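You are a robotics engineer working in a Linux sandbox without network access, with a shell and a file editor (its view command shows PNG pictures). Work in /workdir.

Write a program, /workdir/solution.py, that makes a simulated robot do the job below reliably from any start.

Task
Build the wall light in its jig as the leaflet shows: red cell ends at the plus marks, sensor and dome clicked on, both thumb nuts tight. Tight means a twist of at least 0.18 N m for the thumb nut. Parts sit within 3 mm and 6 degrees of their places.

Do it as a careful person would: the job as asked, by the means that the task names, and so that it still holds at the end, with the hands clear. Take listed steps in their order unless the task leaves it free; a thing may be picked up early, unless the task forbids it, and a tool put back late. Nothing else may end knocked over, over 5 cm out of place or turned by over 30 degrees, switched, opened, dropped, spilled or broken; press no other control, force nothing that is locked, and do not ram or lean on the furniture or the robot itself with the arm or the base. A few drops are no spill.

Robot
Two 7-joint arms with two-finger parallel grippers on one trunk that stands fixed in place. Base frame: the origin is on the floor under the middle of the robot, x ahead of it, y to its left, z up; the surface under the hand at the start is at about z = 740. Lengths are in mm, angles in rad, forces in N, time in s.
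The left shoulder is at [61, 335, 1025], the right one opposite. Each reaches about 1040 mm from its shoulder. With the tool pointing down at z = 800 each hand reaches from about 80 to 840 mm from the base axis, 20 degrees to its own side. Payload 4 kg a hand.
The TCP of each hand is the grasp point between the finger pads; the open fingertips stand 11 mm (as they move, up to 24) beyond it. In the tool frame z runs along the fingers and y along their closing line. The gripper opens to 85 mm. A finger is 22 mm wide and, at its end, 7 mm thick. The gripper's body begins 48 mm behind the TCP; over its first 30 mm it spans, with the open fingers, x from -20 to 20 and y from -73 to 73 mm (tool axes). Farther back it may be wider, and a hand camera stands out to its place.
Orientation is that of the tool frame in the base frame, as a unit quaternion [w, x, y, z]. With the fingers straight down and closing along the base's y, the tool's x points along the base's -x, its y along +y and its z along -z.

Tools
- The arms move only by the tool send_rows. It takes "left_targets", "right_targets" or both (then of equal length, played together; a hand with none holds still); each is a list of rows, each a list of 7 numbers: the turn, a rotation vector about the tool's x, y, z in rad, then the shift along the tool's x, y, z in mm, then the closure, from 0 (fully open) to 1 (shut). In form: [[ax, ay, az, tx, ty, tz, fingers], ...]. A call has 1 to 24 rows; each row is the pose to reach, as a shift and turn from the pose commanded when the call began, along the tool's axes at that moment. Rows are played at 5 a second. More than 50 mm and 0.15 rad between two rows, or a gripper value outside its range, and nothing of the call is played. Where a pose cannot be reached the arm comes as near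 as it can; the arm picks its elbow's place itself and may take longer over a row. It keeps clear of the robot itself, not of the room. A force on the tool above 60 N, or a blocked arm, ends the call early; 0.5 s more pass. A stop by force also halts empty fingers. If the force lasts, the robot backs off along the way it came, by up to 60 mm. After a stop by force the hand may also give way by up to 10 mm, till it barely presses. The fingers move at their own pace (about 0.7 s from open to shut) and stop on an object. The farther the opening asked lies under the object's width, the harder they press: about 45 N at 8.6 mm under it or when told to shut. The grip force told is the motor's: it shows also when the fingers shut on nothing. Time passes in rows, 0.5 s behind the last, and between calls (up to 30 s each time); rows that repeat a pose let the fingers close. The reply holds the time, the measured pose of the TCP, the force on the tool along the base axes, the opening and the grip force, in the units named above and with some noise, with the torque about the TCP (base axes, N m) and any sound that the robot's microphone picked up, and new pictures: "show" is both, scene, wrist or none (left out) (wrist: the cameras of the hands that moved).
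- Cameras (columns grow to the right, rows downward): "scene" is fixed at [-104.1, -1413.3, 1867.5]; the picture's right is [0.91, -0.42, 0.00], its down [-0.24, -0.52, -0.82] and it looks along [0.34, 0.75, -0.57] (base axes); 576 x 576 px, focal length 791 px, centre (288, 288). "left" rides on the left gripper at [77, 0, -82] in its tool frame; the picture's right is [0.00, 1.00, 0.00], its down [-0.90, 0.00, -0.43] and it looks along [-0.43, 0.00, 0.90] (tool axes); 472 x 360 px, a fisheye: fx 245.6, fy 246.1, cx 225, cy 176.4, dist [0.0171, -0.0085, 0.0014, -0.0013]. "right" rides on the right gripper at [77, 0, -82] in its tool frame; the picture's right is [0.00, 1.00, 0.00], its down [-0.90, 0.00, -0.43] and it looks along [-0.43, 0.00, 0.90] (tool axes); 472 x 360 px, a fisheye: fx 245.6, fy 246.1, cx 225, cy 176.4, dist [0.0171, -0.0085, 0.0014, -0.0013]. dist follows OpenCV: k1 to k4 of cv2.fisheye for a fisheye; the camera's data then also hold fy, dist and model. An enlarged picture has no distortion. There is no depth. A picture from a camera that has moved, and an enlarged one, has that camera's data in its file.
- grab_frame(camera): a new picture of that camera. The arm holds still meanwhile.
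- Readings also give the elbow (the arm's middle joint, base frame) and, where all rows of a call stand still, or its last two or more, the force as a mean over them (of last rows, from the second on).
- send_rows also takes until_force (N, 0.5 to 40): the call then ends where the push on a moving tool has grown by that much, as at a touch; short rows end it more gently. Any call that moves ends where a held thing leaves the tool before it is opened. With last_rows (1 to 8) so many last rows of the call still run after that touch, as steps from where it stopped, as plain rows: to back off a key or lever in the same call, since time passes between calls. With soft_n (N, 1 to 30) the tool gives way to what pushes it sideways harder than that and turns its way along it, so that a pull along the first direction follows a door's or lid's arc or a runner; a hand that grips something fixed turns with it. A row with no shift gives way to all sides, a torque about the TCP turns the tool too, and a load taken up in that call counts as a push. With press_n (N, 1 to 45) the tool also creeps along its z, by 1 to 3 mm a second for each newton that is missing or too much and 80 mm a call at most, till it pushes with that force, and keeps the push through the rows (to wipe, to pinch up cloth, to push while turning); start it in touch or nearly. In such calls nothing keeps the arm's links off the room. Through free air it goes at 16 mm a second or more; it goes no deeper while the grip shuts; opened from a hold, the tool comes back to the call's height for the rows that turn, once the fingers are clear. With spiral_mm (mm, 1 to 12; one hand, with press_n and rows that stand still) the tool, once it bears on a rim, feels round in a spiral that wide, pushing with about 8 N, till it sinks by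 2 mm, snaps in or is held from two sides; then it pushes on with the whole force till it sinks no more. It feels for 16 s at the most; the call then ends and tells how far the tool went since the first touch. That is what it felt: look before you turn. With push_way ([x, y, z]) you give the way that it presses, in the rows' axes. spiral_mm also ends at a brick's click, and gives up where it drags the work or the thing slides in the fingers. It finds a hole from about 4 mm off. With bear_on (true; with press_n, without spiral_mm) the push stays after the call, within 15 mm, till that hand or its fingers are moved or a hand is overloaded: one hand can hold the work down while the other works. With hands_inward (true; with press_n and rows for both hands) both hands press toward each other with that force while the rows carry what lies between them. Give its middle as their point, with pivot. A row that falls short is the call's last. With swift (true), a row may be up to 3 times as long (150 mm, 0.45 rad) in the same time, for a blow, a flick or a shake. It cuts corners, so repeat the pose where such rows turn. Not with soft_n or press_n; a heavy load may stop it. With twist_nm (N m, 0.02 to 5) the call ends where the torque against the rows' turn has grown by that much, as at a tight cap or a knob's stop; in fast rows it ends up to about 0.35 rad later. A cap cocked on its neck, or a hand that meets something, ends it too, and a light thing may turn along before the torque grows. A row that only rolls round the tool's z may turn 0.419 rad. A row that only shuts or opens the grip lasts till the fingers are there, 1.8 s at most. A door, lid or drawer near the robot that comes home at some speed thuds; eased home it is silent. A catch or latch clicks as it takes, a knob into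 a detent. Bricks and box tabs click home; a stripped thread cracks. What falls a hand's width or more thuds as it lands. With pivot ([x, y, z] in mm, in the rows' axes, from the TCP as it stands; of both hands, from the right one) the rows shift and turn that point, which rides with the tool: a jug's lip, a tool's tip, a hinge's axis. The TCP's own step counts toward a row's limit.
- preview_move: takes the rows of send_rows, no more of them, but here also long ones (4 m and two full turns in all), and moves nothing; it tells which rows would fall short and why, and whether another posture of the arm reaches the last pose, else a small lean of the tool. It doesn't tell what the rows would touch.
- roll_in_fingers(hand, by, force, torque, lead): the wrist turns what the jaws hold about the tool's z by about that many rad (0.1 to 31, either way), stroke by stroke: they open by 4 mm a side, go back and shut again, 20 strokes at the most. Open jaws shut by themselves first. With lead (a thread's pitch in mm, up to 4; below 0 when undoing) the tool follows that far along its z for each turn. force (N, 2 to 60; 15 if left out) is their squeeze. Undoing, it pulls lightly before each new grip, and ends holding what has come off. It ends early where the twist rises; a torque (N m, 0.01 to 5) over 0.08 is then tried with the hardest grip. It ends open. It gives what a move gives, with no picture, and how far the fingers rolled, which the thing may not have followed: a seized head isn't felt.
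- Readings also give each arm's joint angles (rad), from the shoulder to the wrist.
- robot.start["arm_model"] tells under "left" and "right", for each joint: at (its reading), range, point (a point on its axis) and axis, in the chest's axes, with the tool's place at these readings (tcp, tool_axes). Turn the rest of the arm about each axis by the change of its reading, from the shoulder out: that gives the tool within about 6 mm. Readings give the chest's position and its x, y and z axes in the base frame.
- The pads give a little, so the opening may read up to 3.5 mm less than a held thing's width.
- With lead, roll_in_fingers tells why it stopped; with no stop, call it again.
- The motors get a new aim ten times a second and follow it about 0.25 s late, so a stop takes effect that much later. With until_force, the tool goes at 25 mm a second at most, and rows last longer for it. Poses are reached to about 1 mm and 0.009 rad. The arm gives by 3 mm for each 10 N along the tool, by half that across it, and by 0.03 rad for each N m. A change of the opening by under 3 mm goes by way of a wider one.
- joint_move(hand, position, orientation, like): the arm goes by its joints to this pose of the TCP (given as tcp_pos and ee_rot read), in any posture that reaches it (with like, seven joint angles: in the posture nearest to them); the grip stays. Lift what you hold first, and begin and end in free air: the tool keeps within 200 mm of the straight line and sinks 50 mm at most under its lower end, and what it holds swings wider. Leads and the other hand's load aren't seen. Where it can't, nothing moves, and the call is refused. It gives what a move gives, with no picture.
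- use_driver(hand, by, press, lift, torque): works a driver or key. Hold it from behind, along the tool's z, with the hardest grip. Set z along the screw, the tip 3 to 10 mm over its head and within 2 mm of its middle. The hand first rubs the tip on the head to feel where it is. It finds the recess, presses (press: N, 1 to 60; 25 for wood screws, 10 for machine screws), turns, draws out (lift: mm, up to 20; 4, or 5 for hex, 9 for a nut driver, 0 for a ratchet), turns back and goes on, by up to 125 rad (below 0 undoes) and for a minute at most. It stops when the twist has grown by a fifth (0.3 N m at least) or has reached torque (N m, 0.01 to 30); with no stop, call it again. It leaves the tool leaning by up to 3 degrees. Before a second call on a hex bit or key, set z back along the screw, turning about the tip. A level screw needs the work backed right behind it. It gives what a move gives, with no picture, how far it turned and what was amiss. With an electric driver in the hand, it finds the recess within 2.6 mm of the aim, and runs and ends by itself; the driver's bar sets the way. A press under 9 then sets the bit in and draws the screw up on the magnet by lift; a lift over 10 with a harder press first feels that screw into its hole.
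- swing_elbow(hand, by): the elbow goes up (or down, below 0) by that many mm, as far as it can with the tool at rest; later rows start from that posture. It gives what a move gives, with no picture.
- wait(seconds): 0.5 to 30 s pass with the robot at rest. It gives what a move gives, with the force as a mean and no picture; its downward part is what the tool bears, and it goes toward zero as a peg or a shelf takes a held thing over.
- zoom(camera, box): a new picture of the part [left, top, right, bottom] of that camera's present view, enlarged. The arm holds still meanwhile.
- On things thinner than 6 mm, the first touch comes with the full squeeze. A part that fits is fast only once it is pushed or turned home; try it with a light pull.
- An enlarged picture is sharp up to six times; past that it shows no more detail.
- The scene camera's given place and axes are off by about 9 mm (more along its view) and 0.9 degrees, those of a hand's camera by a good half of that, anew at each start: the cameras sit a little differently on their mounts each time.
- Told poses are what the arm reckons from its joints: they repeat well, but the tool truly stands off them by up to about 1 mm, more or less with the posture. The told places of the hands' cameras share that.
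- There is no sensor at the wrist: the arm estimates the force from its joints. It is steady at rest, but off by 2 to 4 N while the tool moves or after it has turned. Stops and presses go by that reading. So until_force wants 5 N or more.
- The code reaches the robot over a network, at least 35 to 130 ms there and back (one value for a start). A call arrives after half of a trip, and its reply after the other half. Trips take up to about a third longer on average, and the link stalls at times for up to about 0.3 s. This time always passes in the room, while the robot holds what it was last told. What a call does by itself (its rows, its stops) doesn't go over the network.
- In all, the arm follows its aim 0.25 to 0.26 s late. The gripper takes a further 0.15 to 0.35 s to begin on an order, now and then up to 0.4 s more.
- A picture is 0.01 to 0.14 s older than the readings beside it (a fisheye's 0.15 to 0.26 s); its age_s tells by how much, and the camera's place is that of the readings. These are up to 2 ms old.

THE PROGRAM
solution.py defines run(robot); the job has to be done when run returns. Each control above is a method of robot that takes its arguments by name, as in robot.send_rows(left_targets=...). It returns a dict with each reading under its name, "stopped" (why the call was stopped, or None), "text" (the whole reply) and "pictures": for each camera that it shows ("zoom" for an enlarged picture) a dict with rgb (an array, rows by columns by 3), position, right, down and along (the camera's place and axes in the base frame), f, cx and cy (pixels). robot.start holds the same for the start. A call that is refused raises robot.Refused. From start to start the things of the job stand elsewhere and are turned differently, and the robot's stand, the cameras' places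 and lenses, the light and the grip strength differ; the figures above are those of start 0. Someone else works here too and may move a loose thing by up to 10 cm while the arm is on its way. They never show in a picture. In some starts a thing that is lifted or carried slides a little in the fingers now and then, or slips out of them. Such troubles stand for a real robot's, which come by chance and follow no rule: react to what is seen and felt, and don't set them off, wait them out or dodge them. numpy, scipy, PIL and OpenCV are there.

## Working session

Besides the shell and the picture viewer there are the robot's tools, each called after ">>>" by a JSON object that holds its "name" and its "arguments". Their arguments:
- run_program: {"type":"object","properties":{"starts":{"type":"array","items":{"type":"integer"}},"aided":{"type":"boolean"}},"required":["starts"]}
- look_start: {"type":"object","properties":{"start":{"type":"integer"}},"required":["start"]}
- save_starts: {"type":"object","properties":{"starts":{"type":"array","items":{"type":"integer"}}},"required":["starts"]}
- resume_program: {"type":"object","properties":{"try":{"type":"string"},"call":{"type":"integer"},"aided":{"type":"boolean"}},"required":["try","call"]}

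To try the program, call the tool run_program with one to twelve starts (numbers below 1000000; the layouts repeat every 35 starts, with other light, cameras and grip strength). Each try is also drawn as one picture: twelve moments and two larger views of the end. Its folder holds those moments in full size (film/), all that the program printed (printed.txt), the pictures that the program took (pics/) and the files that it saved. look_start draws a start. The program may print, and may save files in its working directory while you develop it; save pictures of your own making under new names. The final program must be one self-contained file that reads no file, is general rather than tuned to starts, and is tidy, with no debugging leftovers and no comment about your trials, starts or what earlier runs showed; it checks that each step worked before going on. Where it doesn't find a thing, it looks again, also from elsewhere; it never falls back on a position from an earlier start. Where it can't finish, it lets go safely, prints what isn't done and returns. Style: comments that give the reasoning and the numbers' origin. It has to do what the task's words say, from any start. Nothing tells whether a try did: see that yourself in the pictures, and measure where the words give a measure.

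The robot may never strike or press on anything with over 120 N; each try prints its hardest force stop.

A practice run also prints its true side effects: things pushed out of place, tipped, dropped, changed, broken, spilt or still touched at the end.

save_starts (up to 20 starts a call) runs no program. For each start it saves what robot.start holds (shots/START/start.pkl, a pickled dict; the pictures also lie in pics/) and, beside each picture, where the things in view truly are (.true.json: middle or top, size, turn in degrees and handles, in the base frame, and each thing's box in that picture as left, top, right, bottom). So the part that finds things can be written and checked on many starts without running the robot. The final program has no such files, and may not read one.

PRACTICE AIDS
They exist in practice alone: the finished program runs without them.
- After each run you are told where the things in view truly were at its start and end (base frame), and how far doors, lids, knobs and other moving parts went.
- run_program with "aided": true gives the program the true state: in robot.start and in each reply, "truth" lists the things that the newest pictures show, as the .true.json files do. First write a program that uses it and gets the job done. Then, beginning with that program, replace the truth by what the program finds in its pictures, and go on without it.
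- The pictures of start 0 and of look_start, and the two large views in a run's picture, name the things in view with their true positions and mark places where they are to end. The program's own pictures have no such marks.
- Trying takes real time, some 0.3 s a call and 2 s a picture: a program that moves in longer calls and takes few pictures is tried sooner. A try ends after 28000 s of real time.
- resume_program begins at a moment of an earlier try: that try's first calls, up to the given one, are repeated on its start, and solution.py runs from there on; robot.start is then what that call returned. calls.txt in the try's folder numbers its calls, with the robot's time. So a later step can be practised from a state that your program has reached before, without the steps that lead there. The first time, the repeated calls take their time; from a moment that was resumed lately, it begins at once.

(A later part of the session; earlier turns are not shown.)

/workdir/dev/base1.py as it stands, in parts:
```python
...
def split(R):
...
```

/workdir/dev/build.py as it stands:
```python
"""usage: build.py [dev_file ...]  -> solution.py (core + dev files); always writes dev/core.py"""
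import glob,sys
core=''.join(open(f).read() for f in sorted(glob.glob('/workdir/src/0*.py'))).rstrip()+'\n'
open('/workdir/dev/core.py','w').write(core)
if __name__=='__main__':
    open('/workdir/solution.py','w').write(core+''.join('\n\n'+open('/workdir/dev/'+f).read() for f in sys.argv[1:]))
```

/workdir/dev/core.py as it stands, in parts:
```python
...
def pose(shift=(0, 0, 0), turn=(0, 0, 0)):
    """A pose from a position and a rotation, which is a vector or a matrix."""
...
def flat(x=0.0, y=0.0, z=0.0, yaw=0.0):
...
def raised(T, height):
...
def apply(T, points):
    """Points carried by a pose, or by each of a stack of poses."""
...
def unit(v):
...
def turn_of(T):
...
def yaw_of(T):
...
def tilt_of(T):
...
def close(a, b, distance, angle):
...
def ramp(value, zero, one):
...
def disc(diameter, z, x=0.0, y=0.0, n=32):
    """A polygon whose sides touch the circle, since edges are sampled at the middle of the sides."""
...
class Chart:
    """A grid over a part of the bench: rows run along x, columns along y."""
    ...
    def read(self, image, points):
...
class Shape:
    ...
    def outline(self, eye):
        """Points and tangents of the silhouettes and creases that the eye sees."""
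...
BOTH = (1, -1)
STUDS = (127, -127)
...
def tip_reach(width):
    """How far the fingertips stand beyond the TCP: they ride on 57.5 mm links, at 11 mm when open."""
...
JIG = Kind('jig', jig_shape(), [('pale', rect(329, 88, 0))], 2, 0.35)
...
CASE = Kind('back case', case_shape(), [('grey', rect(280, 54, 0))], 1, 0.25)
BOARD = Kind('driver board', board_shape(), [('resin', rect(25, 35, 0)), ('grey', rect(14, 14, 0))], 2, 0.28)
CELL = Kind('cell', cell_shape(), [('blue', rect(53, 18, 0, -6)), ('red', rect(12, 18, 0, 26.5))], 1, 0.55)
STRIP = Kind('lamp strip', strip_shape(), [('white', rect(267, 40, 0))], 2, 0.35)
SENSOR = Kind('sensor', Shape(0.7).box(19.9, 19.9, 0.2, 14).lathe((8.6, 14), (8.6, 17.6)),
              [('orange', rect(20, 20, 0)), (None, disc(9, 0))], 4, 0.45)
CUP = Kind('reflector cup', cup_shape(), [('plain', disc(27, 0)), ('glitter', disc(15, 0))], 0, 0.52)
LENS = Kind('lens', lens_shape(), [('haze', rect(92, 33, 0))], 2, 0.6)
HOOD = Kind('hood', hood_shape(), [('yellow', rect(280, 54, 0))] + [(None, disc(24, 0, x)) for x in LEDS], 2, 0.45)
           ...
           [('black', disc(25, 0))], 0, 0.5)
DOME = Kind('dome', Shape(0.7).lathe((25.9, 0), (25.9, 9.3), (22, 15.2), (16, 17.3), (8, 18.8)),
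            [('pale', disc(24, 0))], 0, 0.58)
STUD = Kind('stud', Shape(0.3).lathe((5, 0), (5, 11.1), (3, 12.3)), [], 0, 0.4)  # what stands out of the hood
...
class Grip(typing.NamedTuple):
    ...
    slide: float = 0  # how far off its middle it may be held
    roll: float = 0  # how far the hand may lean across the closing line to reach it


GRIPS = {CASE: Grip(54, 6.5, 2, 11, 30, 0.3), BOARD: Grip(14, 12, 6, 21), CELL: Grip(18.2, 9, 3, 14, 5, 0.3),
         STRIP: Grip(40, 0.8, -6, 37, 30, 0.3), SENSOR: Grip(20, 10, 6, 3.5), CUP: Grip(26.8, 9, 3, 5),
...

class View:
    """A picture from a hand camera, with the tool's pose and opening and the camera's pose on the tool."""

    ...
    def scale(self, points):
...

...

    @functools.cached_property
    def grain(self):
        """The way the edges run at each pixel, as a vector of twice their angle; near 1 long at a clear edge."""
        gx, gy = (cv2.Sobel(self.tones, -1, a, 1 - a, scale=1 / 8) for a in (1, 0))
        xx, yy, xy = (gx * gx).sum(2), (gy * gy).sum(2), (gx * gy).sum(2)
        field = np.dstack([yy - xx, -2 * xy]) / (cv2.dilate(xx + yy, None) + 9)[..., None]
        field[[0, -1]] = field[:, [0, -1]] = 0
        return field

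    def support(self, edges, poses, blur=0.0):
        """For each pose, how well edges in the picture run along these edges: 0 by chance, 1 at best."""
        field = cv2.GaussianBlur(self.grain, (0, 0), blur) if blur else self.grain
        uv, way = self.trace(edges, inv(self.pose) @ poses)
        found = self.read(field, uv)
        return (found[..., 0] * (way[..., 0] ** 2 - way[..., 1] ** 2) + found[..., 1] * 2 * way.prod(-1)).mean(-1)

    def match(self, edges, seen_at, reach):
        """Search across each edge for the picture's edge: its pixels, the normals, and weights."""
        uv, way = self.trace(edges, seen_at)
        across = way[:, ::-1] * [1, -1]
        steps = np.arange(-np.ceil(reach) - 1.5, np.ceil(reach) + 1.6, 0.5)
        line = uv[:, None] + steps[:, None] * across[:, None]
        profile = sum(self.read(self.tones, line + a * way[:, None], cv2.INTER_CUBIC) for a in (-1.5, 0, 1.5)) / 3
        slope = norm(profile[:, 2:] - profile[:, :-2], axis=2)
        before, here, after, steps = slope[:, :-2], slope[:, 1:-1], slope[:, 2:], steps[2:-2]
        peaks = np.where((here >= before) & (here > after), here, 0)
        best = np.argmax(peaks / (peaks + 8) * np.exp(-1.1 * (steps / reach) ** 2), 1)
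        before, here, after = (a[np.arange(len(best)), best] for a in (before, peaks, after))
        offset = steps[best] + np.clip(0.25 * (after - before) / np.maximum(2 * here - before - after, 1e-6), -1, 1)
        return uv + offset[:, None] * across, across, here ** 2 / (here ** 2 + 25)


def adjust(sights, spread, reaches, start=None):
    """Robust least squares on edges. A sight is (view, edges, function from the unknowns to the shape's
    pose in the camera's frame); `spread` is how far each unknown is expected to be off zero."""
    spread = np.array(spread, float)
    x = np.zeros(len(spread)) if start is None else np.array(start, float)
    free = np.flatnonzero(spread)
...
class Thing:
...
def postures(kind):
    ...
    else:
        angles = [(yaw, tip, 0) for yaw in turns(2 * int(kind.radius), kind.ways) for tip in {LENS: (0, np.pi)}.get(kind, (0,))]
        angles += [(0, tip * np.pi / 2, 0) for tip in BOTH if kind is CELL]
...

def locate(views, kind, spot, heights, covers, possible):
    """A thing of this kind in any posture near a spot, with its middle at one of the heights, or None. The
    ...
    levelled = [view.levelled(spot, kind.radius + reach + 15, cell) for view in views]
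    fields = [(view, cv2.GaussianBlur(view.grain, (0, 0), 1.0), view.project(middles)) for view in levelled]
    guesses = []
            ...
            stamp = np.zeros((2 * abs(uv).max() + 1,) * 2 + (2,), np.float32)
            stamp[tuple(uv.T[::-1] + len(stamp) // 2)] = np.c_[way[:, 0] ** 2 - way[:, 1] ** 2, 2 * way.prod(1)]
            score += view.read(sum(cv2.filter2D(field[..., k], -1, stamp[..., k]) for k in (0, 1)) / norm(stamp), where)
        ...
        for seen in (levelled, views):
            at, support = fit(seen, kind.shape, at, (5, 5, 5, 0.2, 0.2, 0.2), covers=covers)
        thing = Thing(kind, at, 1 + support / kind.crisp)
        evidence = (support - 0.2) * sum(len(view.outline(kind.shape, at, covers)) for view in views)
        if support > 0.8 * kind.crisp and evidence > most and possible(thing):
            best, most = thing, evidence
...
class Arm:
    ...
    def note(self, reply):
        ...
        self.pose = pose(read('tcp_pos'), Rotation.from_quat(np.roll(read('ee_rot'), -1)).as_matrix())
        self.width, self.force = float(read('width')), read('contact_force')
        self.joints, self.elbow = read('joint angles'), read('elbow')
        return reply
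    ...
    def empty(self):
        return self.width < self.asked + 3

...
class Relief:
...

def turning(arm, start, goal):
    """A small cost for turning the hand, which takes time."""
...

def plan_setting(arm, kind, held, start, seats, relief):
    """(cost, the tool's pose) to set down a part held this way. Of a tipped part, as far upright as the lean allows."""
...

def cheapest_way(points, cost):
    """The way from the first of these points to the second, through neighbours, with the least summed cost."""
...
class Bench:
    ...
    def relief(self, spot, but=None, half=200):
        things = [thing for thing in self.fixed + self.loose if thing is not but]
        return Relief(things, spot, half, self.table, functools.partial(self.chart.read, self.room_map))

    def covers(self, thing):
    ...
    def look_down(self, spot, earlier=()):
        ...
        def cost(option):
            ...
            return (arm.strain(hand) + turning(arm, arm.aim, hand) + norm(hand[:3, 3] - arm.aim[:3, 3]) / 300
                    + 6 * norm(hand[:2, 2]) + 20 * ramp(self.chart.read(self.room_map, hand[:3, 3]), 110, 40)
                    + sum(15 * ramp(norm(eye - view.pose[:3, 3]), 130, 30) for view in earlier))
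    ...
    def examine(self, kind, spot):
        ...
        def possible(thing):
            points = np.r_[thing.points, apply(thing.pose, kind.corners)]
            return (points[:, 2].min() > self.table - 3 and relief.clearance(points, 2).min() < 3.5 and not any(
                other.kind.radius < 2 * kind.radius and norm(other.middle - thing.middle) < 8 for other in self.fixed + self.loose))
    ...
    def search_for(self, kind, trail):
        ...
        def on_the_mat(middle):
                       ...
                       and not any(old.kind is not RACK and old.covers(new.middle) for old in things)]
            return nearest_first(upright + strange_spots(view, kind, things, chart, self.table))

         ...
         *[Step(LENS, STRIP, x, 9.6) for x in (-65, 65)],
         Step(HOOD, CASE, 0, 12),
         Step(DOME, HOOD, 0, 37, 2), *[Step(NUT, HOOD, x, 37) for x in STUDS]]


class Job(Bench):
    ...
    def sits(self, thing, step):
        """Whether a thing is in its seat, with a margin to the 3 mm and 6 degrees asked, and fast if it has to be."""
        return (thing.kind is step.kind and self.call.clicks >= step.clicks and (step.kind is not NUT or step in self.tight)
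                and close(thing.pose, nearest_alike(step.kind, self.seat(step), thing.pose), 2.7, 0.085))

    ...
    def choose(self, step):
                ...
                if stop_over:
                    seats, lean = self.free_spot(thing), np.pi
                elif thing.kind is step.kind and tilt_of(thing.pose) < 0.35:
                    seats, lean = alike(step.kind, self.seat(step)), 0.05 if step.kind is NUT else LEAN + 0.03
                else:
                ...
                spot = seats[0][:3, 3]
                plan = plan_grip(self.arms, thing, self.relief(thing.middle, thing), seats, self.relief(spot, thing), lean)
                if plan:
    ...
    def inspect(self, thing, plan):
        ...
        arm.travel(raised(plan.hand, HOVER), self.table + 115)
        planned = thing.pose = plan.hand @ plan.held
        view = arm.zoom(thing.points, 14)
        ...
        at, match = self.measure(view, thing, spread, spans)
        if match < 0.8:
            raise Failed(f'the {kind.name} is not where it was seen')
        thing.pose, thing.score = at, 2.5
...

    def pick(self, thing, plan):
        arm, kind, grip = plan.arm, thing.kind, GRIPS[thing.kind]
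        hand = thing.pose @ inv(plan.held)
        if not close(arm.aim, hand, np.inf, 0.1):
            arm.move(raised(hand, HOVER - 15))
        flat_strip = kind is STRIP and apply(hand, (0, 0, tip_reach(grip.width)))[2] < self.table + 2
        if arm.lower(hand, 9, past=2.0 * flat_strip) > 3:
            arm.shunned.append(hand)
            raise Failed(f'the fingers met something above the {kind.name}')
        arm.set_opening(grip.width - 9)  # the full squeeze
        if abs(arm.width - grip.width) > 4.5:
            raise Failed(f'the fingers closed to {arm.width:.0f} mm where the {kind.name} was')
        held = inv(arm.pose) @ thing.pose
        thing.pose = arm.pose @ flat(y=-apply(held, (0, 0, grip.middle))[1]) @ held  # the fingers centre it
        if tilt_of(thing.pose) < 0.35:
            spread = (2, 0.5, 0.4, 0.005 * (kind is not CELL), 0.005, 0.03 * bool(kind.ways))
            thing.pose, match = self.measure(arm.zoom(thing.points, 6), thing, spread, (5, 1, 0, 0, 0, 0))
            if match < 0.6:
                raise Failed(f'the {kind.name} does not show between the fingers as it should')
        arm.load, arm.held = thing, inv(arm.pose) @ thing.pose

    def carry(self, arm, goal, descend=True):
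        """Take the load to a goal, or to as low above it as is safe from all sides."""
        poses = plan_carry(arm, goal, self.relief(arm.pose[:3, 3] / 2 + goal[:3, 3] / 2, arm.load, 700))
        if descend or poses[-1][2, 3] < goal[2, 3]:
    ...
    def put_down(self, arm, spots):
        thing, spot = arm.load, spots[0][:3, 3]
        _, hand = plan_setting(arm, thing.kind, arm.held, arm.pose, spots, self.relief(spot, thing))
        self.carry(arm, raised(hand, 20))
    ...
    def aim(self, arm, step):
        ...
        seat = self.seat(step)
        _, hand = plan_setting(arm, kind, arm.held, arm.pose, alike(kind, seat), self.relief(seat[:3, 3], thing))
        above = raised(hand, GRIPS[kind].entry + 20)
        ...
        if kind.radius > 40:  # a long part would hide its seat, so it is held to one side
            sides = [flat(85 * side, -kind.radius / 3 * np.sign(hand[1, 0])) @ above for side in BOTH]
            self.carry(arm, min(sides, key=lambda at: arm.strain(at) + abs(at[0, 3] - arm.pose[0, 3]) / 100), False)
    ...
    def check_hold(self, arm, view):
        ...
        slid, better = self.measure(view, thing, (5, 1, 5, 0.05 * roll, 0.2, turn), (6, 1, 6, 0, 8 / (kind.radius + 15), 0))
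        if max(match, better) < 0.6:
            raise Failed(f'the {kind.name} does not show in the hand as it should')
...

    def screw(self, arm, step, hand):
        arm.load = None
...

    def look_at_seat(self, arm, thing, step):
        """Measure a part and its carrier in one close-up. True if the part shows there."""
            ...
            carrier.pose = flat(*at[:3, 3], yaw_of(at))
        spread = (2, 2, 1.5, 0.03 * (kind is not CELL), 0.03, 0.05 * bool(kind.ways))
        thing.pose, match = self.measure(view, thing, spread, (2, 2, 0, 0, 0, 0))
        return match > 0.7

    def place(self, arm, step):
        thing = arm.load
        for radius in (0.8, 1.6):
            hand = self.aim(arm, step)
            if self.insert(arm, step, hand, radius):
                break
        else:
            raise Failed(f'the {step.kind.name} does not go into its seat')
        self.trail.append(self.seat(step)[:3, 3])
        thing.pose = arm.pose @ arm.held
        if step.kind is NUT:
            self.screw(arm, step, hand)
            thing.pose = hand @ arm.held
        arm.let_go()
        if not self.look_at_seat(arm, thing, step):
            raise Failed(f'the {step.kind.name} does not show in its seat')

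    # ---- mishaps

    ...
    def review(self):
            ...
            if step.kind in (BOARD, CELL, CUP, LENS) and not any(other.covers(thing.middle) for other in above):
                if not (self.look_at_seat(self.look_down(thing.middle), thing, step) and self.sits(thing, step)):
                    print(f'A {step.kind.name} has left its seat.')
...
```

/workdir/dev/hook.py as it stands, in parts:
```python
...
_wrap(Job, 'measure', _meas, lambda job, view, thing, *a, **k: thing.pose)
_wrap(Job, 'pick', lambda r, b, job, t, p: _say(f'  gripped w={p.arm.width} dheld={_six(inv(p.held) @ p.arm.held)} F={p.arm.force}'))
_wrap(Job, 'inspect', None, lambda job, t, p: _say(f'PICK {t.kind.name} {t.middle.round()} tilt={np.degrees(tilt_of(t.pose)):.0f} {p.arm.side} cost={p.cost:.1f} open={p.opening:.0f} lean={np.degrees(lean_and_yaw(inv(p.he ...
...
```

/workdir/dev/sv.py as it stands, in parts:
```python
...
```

View /workdir/tmp/m.png

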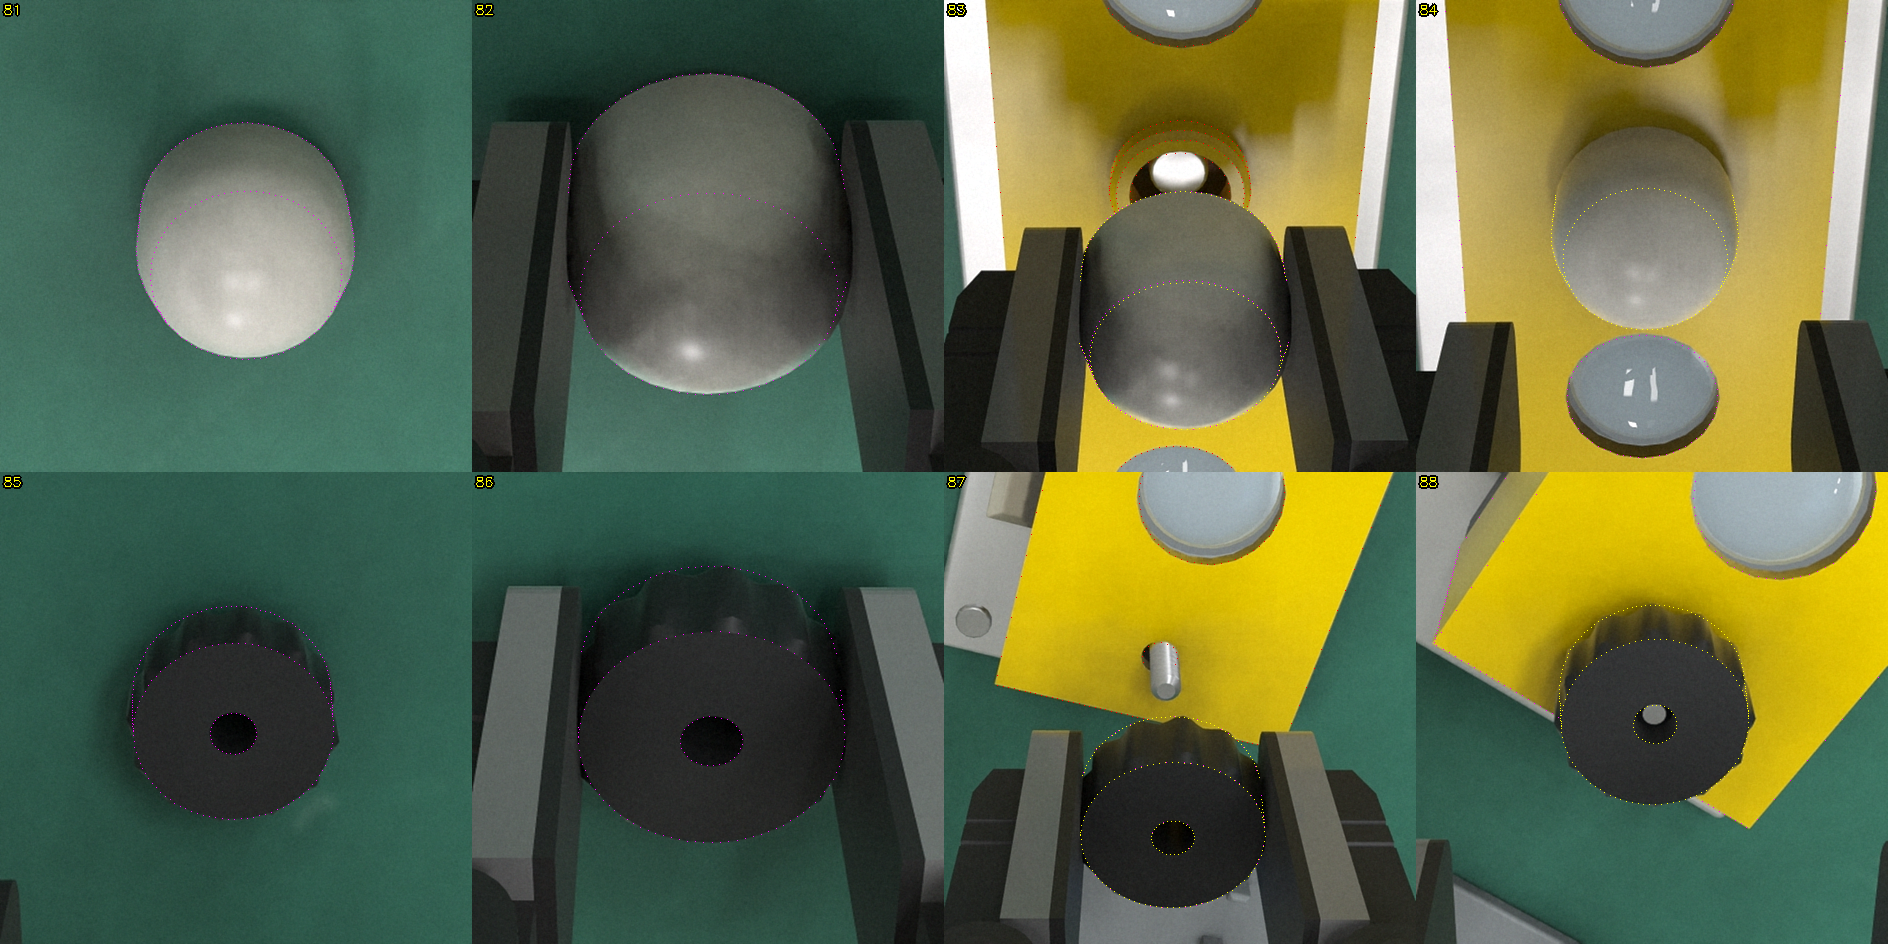

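```bash
cd /workdir; cat > dev/ed.py <<'E'
import glob
def sub(n,*pairs):
    p=glob.glob(f'/workdir/src/0{n}_*.py')[0] if isinstance(n,int) else n; s=open(p).read()
    for a,b in zip(pairs[::2],pairs[1::2]):
        assert s.count(a)==1,(n,s.count(a),a); s=s.replace(a,b)
    open(p,'w').write(s)
def between(n,a,b,new):
    p=glob.glob(f'/workdir/src/0{n}_*.py')[0]; s=open(p).read()
    assert s.count(a)==1,(n,a); i=s.index(a); j=s.index(b,i+1) if b else len(s)
    open(p,'w').write(s[:i]+new+s[j:])
E
cd dev; python - <<'E'
from ed import *
sub(2,"(25.9, 9.3), (22, 15.2), (16, 17.3), (8, 18.8)),\n            [('pale', disc(24, 0))], 0, 0.58)","(25.9, 9.3), (23.2, 13.9), (20.4, 15.9), (16, 17.3), (8, 18.8)),\n            [('pale', disc(24, 0))], 0, 0.64)",
"""    roll: float = 0  # how far the hand may lean across the closing line to reach it""","""    roll: float = 0  # how far the hand may lean across the closing line before the higher finger misses it""")
between(2,"GRIPS = {",None,"""GRIPS = {CASE: Grip(54, 6.5, 1.5, 11, 30, 0.07), BOARD: Grip(14, 12, 6, 21), CELL: Grip(18.2, 9, 3, 14, 5, 0.2),
         STRIP: Grip(40, 0.8, -9, 37, 30, 0.12), SENSOR: Grip(20, 10, 6, 3.5), CUP: Grip(26.8, 9, 3, 5),
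         LENS: Grip(33, 9.5, 2, 8, 15, 0.12), HOOD: Grip(54, 27, 16, 50, 30, 0.2),
         NUT: Grip(25.2, 9.5, 4, 13), DOME: Grip(25.8, 5, 2.3, 4)}
STUD_BLOCK = Grip(19, 17, 13, 0)  # a case that lies too far out is fetched nearer by one of these


""")
sub(5,"""        self.width, self.force = float(read('width')), read('contact_force')
""","""        self.width, self.squeeze, self.force = float(read('width')), float(read('grip_force')), read('contact_force')
""","return self.width < self.asked + 3","return self.width < self.asked + 3 or self.squeeze < 3")
between(6,"@functools.cache\ndef grip_choices","def turning(",'''@functools.cache
def grip_choices(kind):
    """(cost, whether the part can be seated this way, width, the tool's pose in the part's frame), the plainest first."""
    usual, choices = GRIPS[kind], []

    def add(grip, cost, slide, yaw, pitch, roll=0, aside=0, beyond=None):
        at = flat(slide, 0, grip.middle, yaw) @ pose(turn=(0, pitch, 0)) @ pose(turn=(roll, 0, 0)) @ DOWN
        # Leaning lowers a corner of a fingertip, so the hand rises by as much.
        drop = 10 * abs(at[2, 0]) + (grip.width / 2 + 4) * abs(at[2, 1])
        beyond = (grip.middle - grip.tips - drop) / -at[2, 2] if beyond is None else beyond
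        seats = grip is usual and abs(pitch) <= (0.01 if kind is NUT else LEAN)  # a nut is turned about the tool's z
        choices.append((cost, seats, grip.width, at @ flat(aside, 0, beyond - tip_reach(grip.width))))
    pitches = [(pitch, 8 * abs(pitch) + 12 * pitch ** 2) for pitch in np.linspace(-LEAN, LEAN, 13)]
    for yaw in {CASE: (0, np.pi), CELL: (0, np.pi), BOARD: (0, np.pi / 2)}.get(kind, (0,)):
        for slide, (pitch, cost), roll in itertools.product({0, usual.slide, -usual.slide}, pitches,
                                                            set(np.linspace(-1, 1, 7) * usual.roll)):
            add(usual, cost + 2 * bool(slide) + 40 * abs(roll), slide, yaw, pitch, roll)
        add(usual, 5, 0, yaw, 0, beyond=0.7)  # by the very tips, as a strip needs that lies flat on the mat
        if kind.radius < 40:  # from the side or from below, for a part that has tipped over
            for pitch, side, aside, beyond in itertools.product(np.arange(0.65, 2.7, 0.1), BOTH, (0, 6, -6), (6, 3.5, 1)):
                add(usual, 9 + 10 * pitch + abs(aside) / 6 - beyond / 2, 0, yaw, side * pitch, 0, aside, beyond)
        if kind is CASE:
            for x, (pitch, cost) in itertools.product(STUDS, pitches):
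                add(STUD_BLOCK, 10 + cost, x, yaw + np.pi / 2, pitch)
    return sorted(choices, key=lambda choice: choice[0])


class Plan(typing.NamedTuple):
    cost: float
    arm: Arm
    hand: np.ndarray  # the tool's pose at the grip
    opening: float
    width: float
    held: np.ndarray  # the part's pose in the tool's frame


''')
between(6,"def plan_setting(","def cheapest_way",'''def plan_setting(arm, kind, held, width, start, seats, relief):
    """(cost, the tool's pose) to set down a part held this way. Of a tipped part, as far upright as the lean allows."""
    options = []
    for at in seats:
        hand = at @ inv(held)
        lean, yaw = lean_and_yaw(hand)
        if norm(lean) > LEAN + 0.04 and kind.radius < 40:
            hand = hand_pose((0, 0, 0), yaw, LEAN * unit(lean))
            points = apply(hand, np.r_[apply(held, kind.corners), hand_points(round(width + 5))[0]])
            hand[:3, 3] = at[:3, 3] - (*(hand @ held)[:2, 3], points[:, 2].min())
        cost = arm.strain(raised(hand, GRIPS[kind].entry + 20))
        if cost < np.inf:
            cost += relief.crowding(hand, width + 5) + turning(arm, start, hand)
        options.append((cost, hand))
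    return min(options, key=lambda option: option[0])


def plan_grip(arms, thing, around, seats, at_seat, stop_over):
    """The easiest way to take a thing such that the same hand can set it on a seat, or None.
    For a stop-over on the mat, any grip will do."""
    kind, best = thing.kind, None
    for plainness, proper, width, grip in grip_choices(kind):
        if best and plainness > best.cost:
            break
        for arm in arms if proper or stop_over else ():
            options = []
            for at in alike(kind, thing.pose):
                hand = at @ grip
                strain = max(arm.strain(hand), arm.strain(raised(hand, HOVER)))
                if strain < np.inf and apply(hand, hand_points(round(width))[0])[:, 2].min() > around.table - 1.5:
                    options += [(strain + turning(arm, arm.pose, hand) + around.crowding(hand, width + spare) + 8 / spare,
                                 hand, width + spare) for spare in (18, 10, 6)]
            if options:
                cost, hand, opening = min(options, key=lambda option: option[0])
                cost += plainness + plan_setting(arm, kind, inv(grip), width, hand, seats, at_seat)[0]
                if cost < (best.cost if best else np.inf):
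                    best = Plan(cost, arm, hand, opening, width, inv(grip))
    return best


''')
sub(7,"""        return Relief(things, spot, half, self.table, functools.partial(self.chart.read, self.room_map))
""","""        return Relief(things, spot, half, self.table, self.room)

    def room(self, points):
        \"\"\"How far points are from the walls and from the leaflet, which leans back by over 0.6 of its height.\"\"\"
        return self.chart.read(self.room_map, points - np.clip(points[..., 2:] - self.table, 0, 100) * (0.6, 0, 0))
""","20 * ramp(self.chart.read(self.room_map, hand[:3, 3]), 110, 40)","20 * ramp(self.room(hand[:3, 3]), 130, 60)")
sub(8,"""                    seats, lean = self.free_spot(thing), np.pi
""","""                    seats = self.free_spot(thing)
""","seats, lean = alike(step.kind, self.seat(step)), 0.05 if step.kind is NUT else LEAN + 0.03","seats = alike(step.kind, self.seat(step))",
"self.relief(spot, thing), lean)","self.relief(spot, thing), stop_over)",
"plan_setting(arm, thing.kind, arm.held, arm.pose,","plan_setting(arm, thing.kind, arm.held, arm.width, arm.pose,",
"plan_setting(arm, kind, arm.held, arm.pose,","plan_setting(arm, kind, arm.held, arm.width, arm.pose,",
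"Step(HOOD, CASE, 0, 12)","Step(HOOD, STRIP, 0, -13)","flat(85 * side,","flat((60 + kind.height) * side,")
sub(8,"flat((60 + kind.height) * side,","flat((100 if kind is HOOD else 85) * side,")
E
cat > t8.py <<'E'
from t import *
NAMES={'back case':CASE,'light hood':HOOD,'lamp strip':STRIP,'lithium cell':CELL,'driver board':BOARD,'reflector cup':CUP,'triple lens':LENS,'sensor block':SENSOR,'sensor dome':DOME,'thumb nut':NUT}
class Rb: pass
def mk(s):
    r=Rb(); r.start=pickle.load(open(f'../shots/{s}/start.pkl','rb')); j=Job(r)
    j.loose=[Thing(NAMES[t['name']],flat(*t['centre'][:2],740+RESTS_AT.get(NAMES[t['name']],0),np.radians(t['yaw']))) for t in truth(s) if t['name'] in NAMES]
    st=[t for t in j.loose if t.kind is STRIP][0]
    J=flat(*(st.pose[:2,3]-[183,100]),746,-np.pi/2); jx,jy=J[:2,3]; P=j.chart.points(0)
    j.fixed=[Thing(JIG,J)]
    j.room_map=np.minimum(np.maximum(jx+235-P[...,0],abs(P[...,1]-jy)-212),np.minimum(jx+458-P[...,0],jy+630-P[...,1]))
    return j
if __name__=='__main__':
  for s in range(int(sys.argv[1]),35,2):
    j=mk(s); out=[]
    for step in STEPS:
        th,p,spots=j.choose(step)
        if not th:
            c=[t for t in j.loose if t.kind is step.kind]
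            if not c: continue
            th=c[0]; out.append(f'{th.kind.name} NONE {th.middle.round()} {np.degrees(yaw_of(th.pose)):.0f}')
        else:
            l=np.degrees(lean_and_yaw(inv(p.held))[0])
            if p.cost>9 or spots or abs(p.hand[2,1])>.01: out.append(f'{th.kind.name.split()[-1]} {p.arm.side[0]} c{p.cost:.0f} r{np.degrees(p.hand[2,1]):.0f} p{np.degrees(p.hand[2,0]):.0f}'+(' STOP' if spots else '')+(f' {th.middle.round()}' if p.cost>14 else ''))
        th.pose=j.seat(step); j.loose.remove(th); j.fixed.append(th)
    print(s,j.fixed[0].pose[:2,3].astype(int),' | '.join(out),flush=True)
E
python build.py hook.py; export OMP_NUM_THREADS=1; (python t8.py 0 > /tmp/a & sleep 2; python t8.py 1 > /tmp/b; wait); sort -n /tmp/a /tmp/b
```

```text
0 [532 -60] cell l c5 r4 p0 | lens NONE [ 849. -365.  745.] 91
1 [532 140] lens r c14 r6 p-22 [ 862. -145.  745.]
2 [532  90] lens r c7 r5 p0
3 [582 140] board l c9 r0 p17
4 [582 -10] strip l c7 r-2 p11 | lens r c6 r2 p0
5 [529  55] 
6 [532  40] cell l c11 r8 p6
7 [532 -10] lens r c10 r0 p-22
8 [582  40] strip l c5 r-2 p0 | lens r c11 r7 p11
9 [534  27] board l c4 r0 p6 STOP
10 [532 -60] board l c10 r0 p11
11 [532 -10] 
12 [582  90] strip l c4 r-2 p0 | lens r c9 r7 p0
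13 [582  90] board l c4 r0 p11 STOP | lens l c9 r0 p22
14 [532  40] 
15 [582  90] strip l c4 r-2 p0
16 [532  40] cell l c6 r-4 p0
17 [532  90] cell l c10 r8 p0
18 [632 -60] case l c16 r0 p17 STOP [861. 332. 771.] | board l c1 r0 p0 STOP | strip l c17 r-6 p27 [815.  40. 755.]
19 [582  90] board l c11 r0 p17 | strip l c4 r-2 p0
20 [532  40] lens r c12 r2 p22
21 [532  90] lens r c16 r4 p-22 [ 803. -164.  745.]
22 [532  40] 
23 [532 140] lens NONE [ 818. -161.  745.] 93
24 [532 -60] 
25 [532 -10] 
26 [582 140] board l c7 r0 p22 STOP | lens r c8 r2 p11 | lens l c11 r-2 p22
27 [532  40] lens r c10 r7 p6
28 [582 -10] strip l c7 r-2 p11
29 [582  90] case l c4 r-3 p0 | strip l c4 r-2 p0 | lens l c11 r-2 p22
30 [532  40] 
31 [587  76] strip l c5 r-2 p0 | sensor l c12 r0 p22
32 [532  40] 
33 [532  40] 
34 [582  40] board l c5 r0 p17 STOP | cell l c7 r4 p0 | strip l c5 r-2 p0
```

```bash
cd /workdir/dev; python - <<'E'
from ed import *
sub(2,"LENS: Grip(33, 9.5, 2, 8, 15, 0.12)","LENS: Grip(33, 9.5, 2.5, 8, 15, 0.07)")
between(6,"@functools.cache\ndef grip_choices","def turning(",'''class Hold(typing.NamedTuple):
    """One way to hold a part."""
    cost: float
    proper: bool  # whether the part can be seated this way
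    width: float
    span: float  # the opening at which the fingers first touch it
    before: np.ndarray  # the part's pose in the tool frame before the fingers close,
    after: np.ndarray  # and after


@functools.cache
def holds(kind):
    """The ways to hold a part, the plainest first."""
    usual, found = GRIPS[kind], []

    def add(grip, cost, yaw, pitch=0, roll=0, slide=0, aside=0, beyond=None, skew=0):
        at = flat(slide, 0, grip.middle, yaw) @ pose(turn=(0, pitch, 0)) @ pose(turn=(roll, 0, 0)) @ DOWN
        # Leaning lowers a corner of a fingertip, so the hand rises by as much.
        drop = 10 * abs(at[2, 0]) + (grip.width / 2 + 4) * abs(at[2, 1])
        beyond = (grip.middle - grip.tips - drop) / -at[2, 2] if beyond is None else beyond
        held = inv(at @ flat(aside, 0, beyond - tip_reach(grip.width)))
        proper = grip is usual and abs(pitch) <= (0.01 if kind is NUT else LEAN)  # a nut is turned about the tool's z
        span = (grip.width + 22 * abs(np.sin(skew))) / np.cos(skew)
        found.append(Hold(cost, proper, grip.width, span, held @ flat(yaw=skew), held))
    for yaw in {CASE: (0, np.pi), CELL: (0, np.pi), BOARD: (0, np.pi / 2)}.get(kind, (0,)):
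        add(usual, 5, yaw, beyond=0.7)  # by the very tips, as a strip needs that lies flat on the mat
        for pitch in np.linspace(-LEAN, LEAN, 13):
            cost = 8 * abs(pitch) + 12 * pitch ** 2
            for slide, roll in itertools.product({0, usual.slide, -usual.slide}, set(np.linspace(-1, 1, 7) * usual.roll)):
                add(usual, cost + 2 * bool(slide) + 40 * abs(roll), yaw, pitch, roll, slide)
            for side in BOTH:  # for parts that lie crosswise and too far out for an upright hand
                if kind is CASE:
                    add(STUD_BLOCK, cost + 10, yaw + np.pi / 2, pitch, slide=side * STUDS[0])
                for skew in (0.35, 0.7) if kind is LENS else ():  # the closing fingers swing it into line
                    add(usual, cost + 6 * skew, yaw, pitch, skew=side * skew)
        if kind.radius < 40:  # from the side or from below, for a part that has tipped over
            for pitch, side, aside, beyond in itertools.product(np.arange(0.65, 2.7, 0.1), BOTH, (0, 6, -6), (6, 3.5, 1)):
                add(usual, 9 + 10 * pitch + abs(aside) / 6 - beyond / 2, yaw, side * pitch, aside=aside, beyond=beyond)
    return sorted(found, key=lambda hold: hold.cost)


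class Plan(typing.NamedTuple):
    cost: float
    arm: Arm
    hand: np.ndarray  # the tool's pose at the grip
    opening: float
    hold: Hold


''')
between(6,"    kind, best = thing.kind, None","def cheapest_way",'''    kind, best = thing.kind, None
    for hold in holds(kind):
        if best and hold.cost > best.cost:
            break
        for arm in arms if hold.proper or stop_over else ():
            options = []
            for at in alike(kind, thing.pose):
                hand = at @ inv(hold.before)
                strain = max(arm.strain(hand), arm.strain(raised(hand, HOVER)))
                if strain < np.inf and apply(hand, hand_points(round(hold.width))[0])[:, 2].min() > around.table - 1.5:
                    options += [(strain + turning(arm, arm.pose, hand) + around.crowding(hand, hold.span + spare) + 8 / spare,
                                 hand, hold.span + spare) for spare in (18, 10, 6)]
            if options:
                cost, hand, opening = min(options, key=lambda option: option[0])
                cost += hold.cost + plan_setting(arm, kind, hold.after, hold.width, hand, seats, at_seat)[0]
                if cost < (best.cost if best else np.inf):
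                    best = Plan(cost, arm, hand, opening, hold)
    return best


''')
sub(8,"planned = thing.pose = plan.hand @ plan.held","planned = thing.pose = plan.hand @ plan.hold.before",
"""        if match < 0.8:
            raise Failed(f'the {kind.name} is not where""","""        if match < 0.7:
            raise Failed(f'the {kind.name} is not where""")
between(8,"    def pick(","    def carry(",'''    def pick(self, thing, plan):
        arm, kind, hold = plan.arm, thing.kind, plan.hold
        hand = thing.pose @ inv(hold.before)
        if not close(arm.aim, hand, np.inf, 0.1):
            arm.move(raised(hand, HOVER - 15))
        flat_strip = kind is STRIP and thing.pose[2, 3] < self.table + 3
        if arm.lower(hand, 9, past=2.0 * flat_strip) > 3:
            arm.shunned.append(hand)
            raise Failed(f'the fingers met something above the {kind.name}')
        arm.set_opening(hold.width - 9)  # the full squeeze
        if abs(arm.width - hold.width) > 4.5:
            arm.shunned.append(hand)
            raise Failed(f'the fingers closed to {arm.width:.0f} mm where the {kind.name} was')
        stray = inv(arm.pose) @ hand
        thing.pose = arm.pose @ flat(y=-stray[1, 3]) @ stray @ hold.after  # the fingers centre it
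        if tilt_of(thing.pose) < 0.35:
            spread = (2, 0.5, 0.4, 0.005 * (kind is not CELL), 0.005, 0.03 * bool(kind.ways))
            spans = (5, 1, 0, 0, 0, 0) if hold.proper and hold.span == hold.width else (9, 5, 0, 0, 0, 5 / kind.radius)
            thing.pose, match = self.measure(arm.zoom(thing.points, 6), thing, spread, spans)
            if match < 0.55:
                raise Failed(f'the {kind.name} does not show between the fingers as it should')
        arm.load, arm.held = thing, inv(arm.pose) @ thing.pose

''')
sub('hook.py',"inv(p.held) @ p.arm.held","inv(p.hold.after) @ p.arm.held","lean_and_yaw(inv(p.held))","lean_and_yaw(inv(p.hold.after))")
sub('t8.py',"inv(p.held)","inv(p.hold.after)","+(' STOP' if spots else '')","+(' STOP' if spots else '')+(f' span{p.hold.span:.0f}' if p.hold.span>p.hold.width else '')","if p.cost>9 or","if p.hold.span>p.hold.width or p.cost>9 or")
E
python build.py hook.py; export OMP_NUM_THREADS=1; (python t8.py 0 > /tmp/a & sleep 2; python t8.py 1 > /tmp/b; wait); sort -n /tmp/a /tmp/b | grep lens
```

```text
0 [532 -60] cell l c5 r4 p0 | lens r c14 r0 p-22 span62
1 [532 140] lens r c12 r0 p22 span43
2 [532  90] lens r c7 r4 p0
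4 [582 -10] strip l c7 r-2 p11 | lens r c6 r1 p0
7 [532 -10] lens r c10 r0 p-22 span43
8 [582  40] strip l c5 r-2 p0 | lens r c9 r0 p22 span43
12 [582  90] strip l c4 r-2 p0 | lens r c9 r0 p-11 span62
13 [582  90] board l c4 r0 p11 STOP | lens l c9 r0 p22
19 [582  90] board l c11 r0 p17 | strip l c4 r-2 p0 | lens r c8 r0 p17 span43
20 [532  40] lens r c10 r0 p22 span43
21 [532  90] lens r c15 r4 p-22 [ 803. -164.  745.]
23 [532 140] lens r c12 r0 p17 span62
26 [582 140] board l c7 r0 p22 STOP | lens r c8 r3 p11 | lens l c10 r0 p22 span43
27 [532  40] lens r c9 r0 p17 span43
29 [582  90] case l c4 r-3 p0 | strip l c4 r-2 p0 | lens l c9 r0 p22 span43
```

```bash
cd /workdir/dev; python - <<'E'
from ed import *
sub(3,'''    def support(self, edges, poses, blur=0.0):''','''    def discount(self, known):
        """Take out of the grain what known things (shape, pose) account for, lest it support something else."""
        field = np.zeros_like(self.grain)
        for k, (shape, at) in enumerate(known):
            radius = int(1.2 * self.scale(at[:3, 3]) + 1)
            for uv, way in zip(*self.trace(self.outline(shape, at, known[:k] + known[k + 1:]), inv(self.pose) @ at)):
                cv2.circle(field, uv.round().astype(int).tolist(), radius, doubled(way).tolist(), -1)
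        self.grain -= field * (field * self.grain).sum(2, keepdims=True).clip(0)

    def support(self, edges, poses, blur=0.0):''',
'''        found = self.read(field, uv)
        return (found[..., 0] * (way[..., 0] ** 2 - way[..., 1] ** 2) + found[..., 1] * 2 * way.prod(-1)).mean(-1)
''','''        return (self.read(field, uv) * doubled(way)).sum(-1).mean(-1)
''','''class View:
''','''def doubled(way):
    """Directions as vectors of twice their angle, since an edge runs both ways."""
    return np.stack([way[..., 0] ** 2 - way[..., 1] ** 2, 2 * way.prod(-1)], -1)


class View:
''','''The way the edges run at each pixel, as a vector of twice their angle; near''','''The way the edges run at each pixel, doubled; near''')
sub(4,"= np.c_[way[:, 0] ** 2 - way[:, 1] ** 2, 2 * way.prod(1)]","= doubled(way)",
"[(yaw, tip, 0) for yaw in turns(2 * int(kind.radius), kind.ways) for tip in {LENS: (0, np.pi)}.get(kind, (0,))]","[(yaw, 0, 0) for yaw in turns(2 * int(kind.radius), kind.ways)]",
"""    fields = [(view, cv2""","""    for view in views + levelled:
        view.discount(known)
    fields = [(view, cv2""",
"def locate(views, kind, spot, heights, covers, possible)","def locate(views, kind, spot, heights, known, possible)",
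"0.2, 0.2, 0.2), covers=covers)","0.2, 0.2, 0.2), covers=known)",
"""        evidence = (support - 0.2) * sum(len(view.outline(kind.shape, at, covers)) for view in views)
        if support > 0.8 * kind.crisp and evidence > most and possible(thing):""","""        shown, whole = (sum(len(view.outline(kind.shape, at, covers)) for view in views) for covers in (known, ()))
        evidence = (support - 0.15) * shown
        if support > 0.7 * kind.crisp and shown > 0.4 * whole and evidence > most and possible(thing):""")
sub(7,"relief.clearance(points, 2).min() < 3.5 and not any(","relief.clearance(points, 2).min() < 3.5 + RESTS_AT.get(kind, 0) and not any(",
"""            return nearest_first(upright + strange_spots(view, kind, things, chart, self.table))""","""            return nearest_first(spot for spot in upright + strange_spots(view, kind, things, chart, self.table)
                                 if spot[0] > 230 and self.room(spot) > 0)""")
between(8,"    def screw(","    def look_at_seat",'''    def screw(self, arm, step):
        """Run the nut down till it is tight, which takes some 38 rad. Then add a margin, as far as the pads hold."""
        arm.load = None  # from here on it must not be lifted: the lamp would come with it
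        self.tight.discard(step)
        for _ in range(6):
            why = arm.roll(31, torque=0.21, lead=PITCH)
            if 'twist' in why:
                arm.roll(0.4, torque=0.3)
                self.tight.add(step)
                return
            if 'nothing' in why:
                break
        raise Failed(f"the nut did not come tight: {why or 'it turns on and on'}")

''')
between(8,"    def place(","    # ---- mishaps",'''    def place(self, arm, step):
        thing, seat = arm.load, self.seat(step)
        if step.kind is NUT and close(thing.pose, seat, 8, np.inf):  # it is on its thread, and may be cocked
            arm.load = None
            arm.roll(-np.pi)
        elif not any(self.insert(arm, step, self.aim(arm, step), radius) for radius in (0.8, 1.6)):
            raise Failed(f'the {step.kind.name} does not go into its seat')
        self.trail.append(seat[:3, 3])
        thing.pose = arm.pose @ arm.held
        if step.kind is NUT and not (arm.load and arm.empty):
            self.screw(arm, step)
            thing.pose = self.seat(step)
        arm.let_go()
        if not self.look_at_seat(arm, thing, step):
            raise Failed(f'the {step.kind.name} does not show in its seat')

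''')
sub(8,"""*[Step(NUT, HOOD, x, 37) for x in STUDS]]
""","""*[Step(NUT, HOOD, x, 37) for x in STUDS]]
PITCH = 0.8  # of an M5 thread
""",
"""        return (thing.kind is step.kind and self.call.clicks >= step.clicks and (step.kind is not NUT or step in self.tight)
                and close(thing.pose, nearest_alike(step.kind, self.seat(step), thing.pose), 2.7, 0.085))""",
"""        if thing.kind is not step.kind or self.call.clicks < step.clicks or step.kind is NUT and step not in self.tight:
            return False
        off = inv(nearest_alike(step.kind, self.seat(step), thing.pose)) @ thing.pose
        return norm(off[:2, 3]) < 2.5 and abs(off[2, 3]) < 2.5 and norm(turn_of(off)) < 0.085""",
"spread = (2, 2, 1.5, 0.03 * (kind is not CELL)","spread = (2, 2, 1, 0.03 * (kind is not CELL)",
"        return match > 0.7\n","        return match > 0.65\n",
"""                if not (self.look_at_seat(self.look_down""","""                thing.pose = nearest_alike(step.kind, self.seat(step), thing.pose)
                if not (self.look_at_seat(self.look_down""",
"if max(match, better) < 0.6:","if max(match, better) < 0.55:")
E
cat > t13.py <<'E'
from t import *
def redo(run,k,show=None):
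    L=log(run); e=L['exams'][k]; j=Job.__new__(Job); j.table=e['table']; j.fixed=[Thing(KINDS[n],p) for n,p,f in e['things']]; j.loose=[]; j.chart=Chart((180,-660),(1060,720),2); j.room_map=np.full(j.chart.size,1000.)
    vs=[vw(L,i) for i in e['views']]; it=iter(vs)
    class A: zoom=frame=lambda *a: next(it)
    j.look_down=lambda *a: A(); t0=time.time(); kind=KINDS[e['kind']]; r=j.examine(kind,e['spot'])
    tr=[(t['centre'],t['tilt']) for t in e['truth'] or [] if e['kind'].split()[-1] in t['name'] and norm(np.array(t['centre'][:2])-e['spot'][:2])<70]
    print(run,k,e['kind'],e['spot'].round(),r and f'{r.middle.round(1)} tilt={np.degrees(tilt_of(r.pose)):.0f} m={r.score-1:.2f}',tr,f'{time.time()-t0:.0f}s',flush=True)
    if show is not None: show+=[draw(v,[(kind.shape,r.pose)] if r else []) for v in vs]
if __name__=='__main__':
    ims=[]
    for k in sys.argv[2:]: redo(sys.argv[1],int(k),ims)
    mont(ims,4,'/workdir/tmp/m.png',1)
E
export OMP_NUM_THREADS=1; python t13.py 017_start1 0 1 2 3 4 8 9 14 & sleep 3; python t13.py 017_start9 0 1 4;  python t13.py 017_start18 0; wait
```

```text
017_start1 0 sensor [678. 432. 749.] [677.  432.8 748.8] tilt=0 m=1.24 [([677.0, 432.0, 749.0], 0)] 6s
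017_start1 1 reflector cup [534. 174. 772.] [535.7 166.1 783.3] tilt=19 m=1.03 [([535.0, 107.0, 781.0], 0), ([535.0, 166.0, 784.0], 14)] 2s
017_start9 0 lamp strip [708. 113. 755.] [708.1 112.4 754.5] tilt=1 m=1.70 [([708.0, 113.0, 755.0], 0)] 16s
017_start1 2 hood [619. -30. 748.] [629.5 -13.9 760.4] tilt=0 m=1.38 [([630.0, -15.0, 761.0], 0)] 14s
017_start9 1 lamp strip [532. 115. 746.] None [] 12s
017_start1 3 lens [534.  78. 788.] [532.8  77.5 789.5] tilt=10 m=0.76 [([533.0, 77.0, 786.0], 0)] 11s
017_start1 4 lens [533. 140. 751.] None [([534.0, 207.0, 786.0], 0), ([533.0, 77.0, 786.0], 0)] 10s
017_start9 4 lamp strip [786. 130. 748.] [708.2 112.7 754.5] tilt=1 m=1.70 [] 14s
017_start1 8 lens [533. 140. 751.] None [([534.0, 207.0, 786.0], 0), ([533.0, 77.0, 786.0], 0)] 9s
017_start1 9 lens [530. 107. 767.] None [([532.0, 77.0, 786.0], 0)] 10s
017_start18 0 back case [865. 332. 772.] [865.1 331.8 770.6] tilt=0 m=1.13 [([864.0, 331.0, 771.0], 0)] 18s
017_start1 14 lens [533. 140. 751.] None [([532.0, 207.0, 786.0], 0), ([531.0, 76.0, 786.0], 0)] 11s
```

```bash
cd /workdir/dev; python sv.py 017_start1 4 -1 85 86 87 89 90 91 110 111
```

```text
(no output)
```

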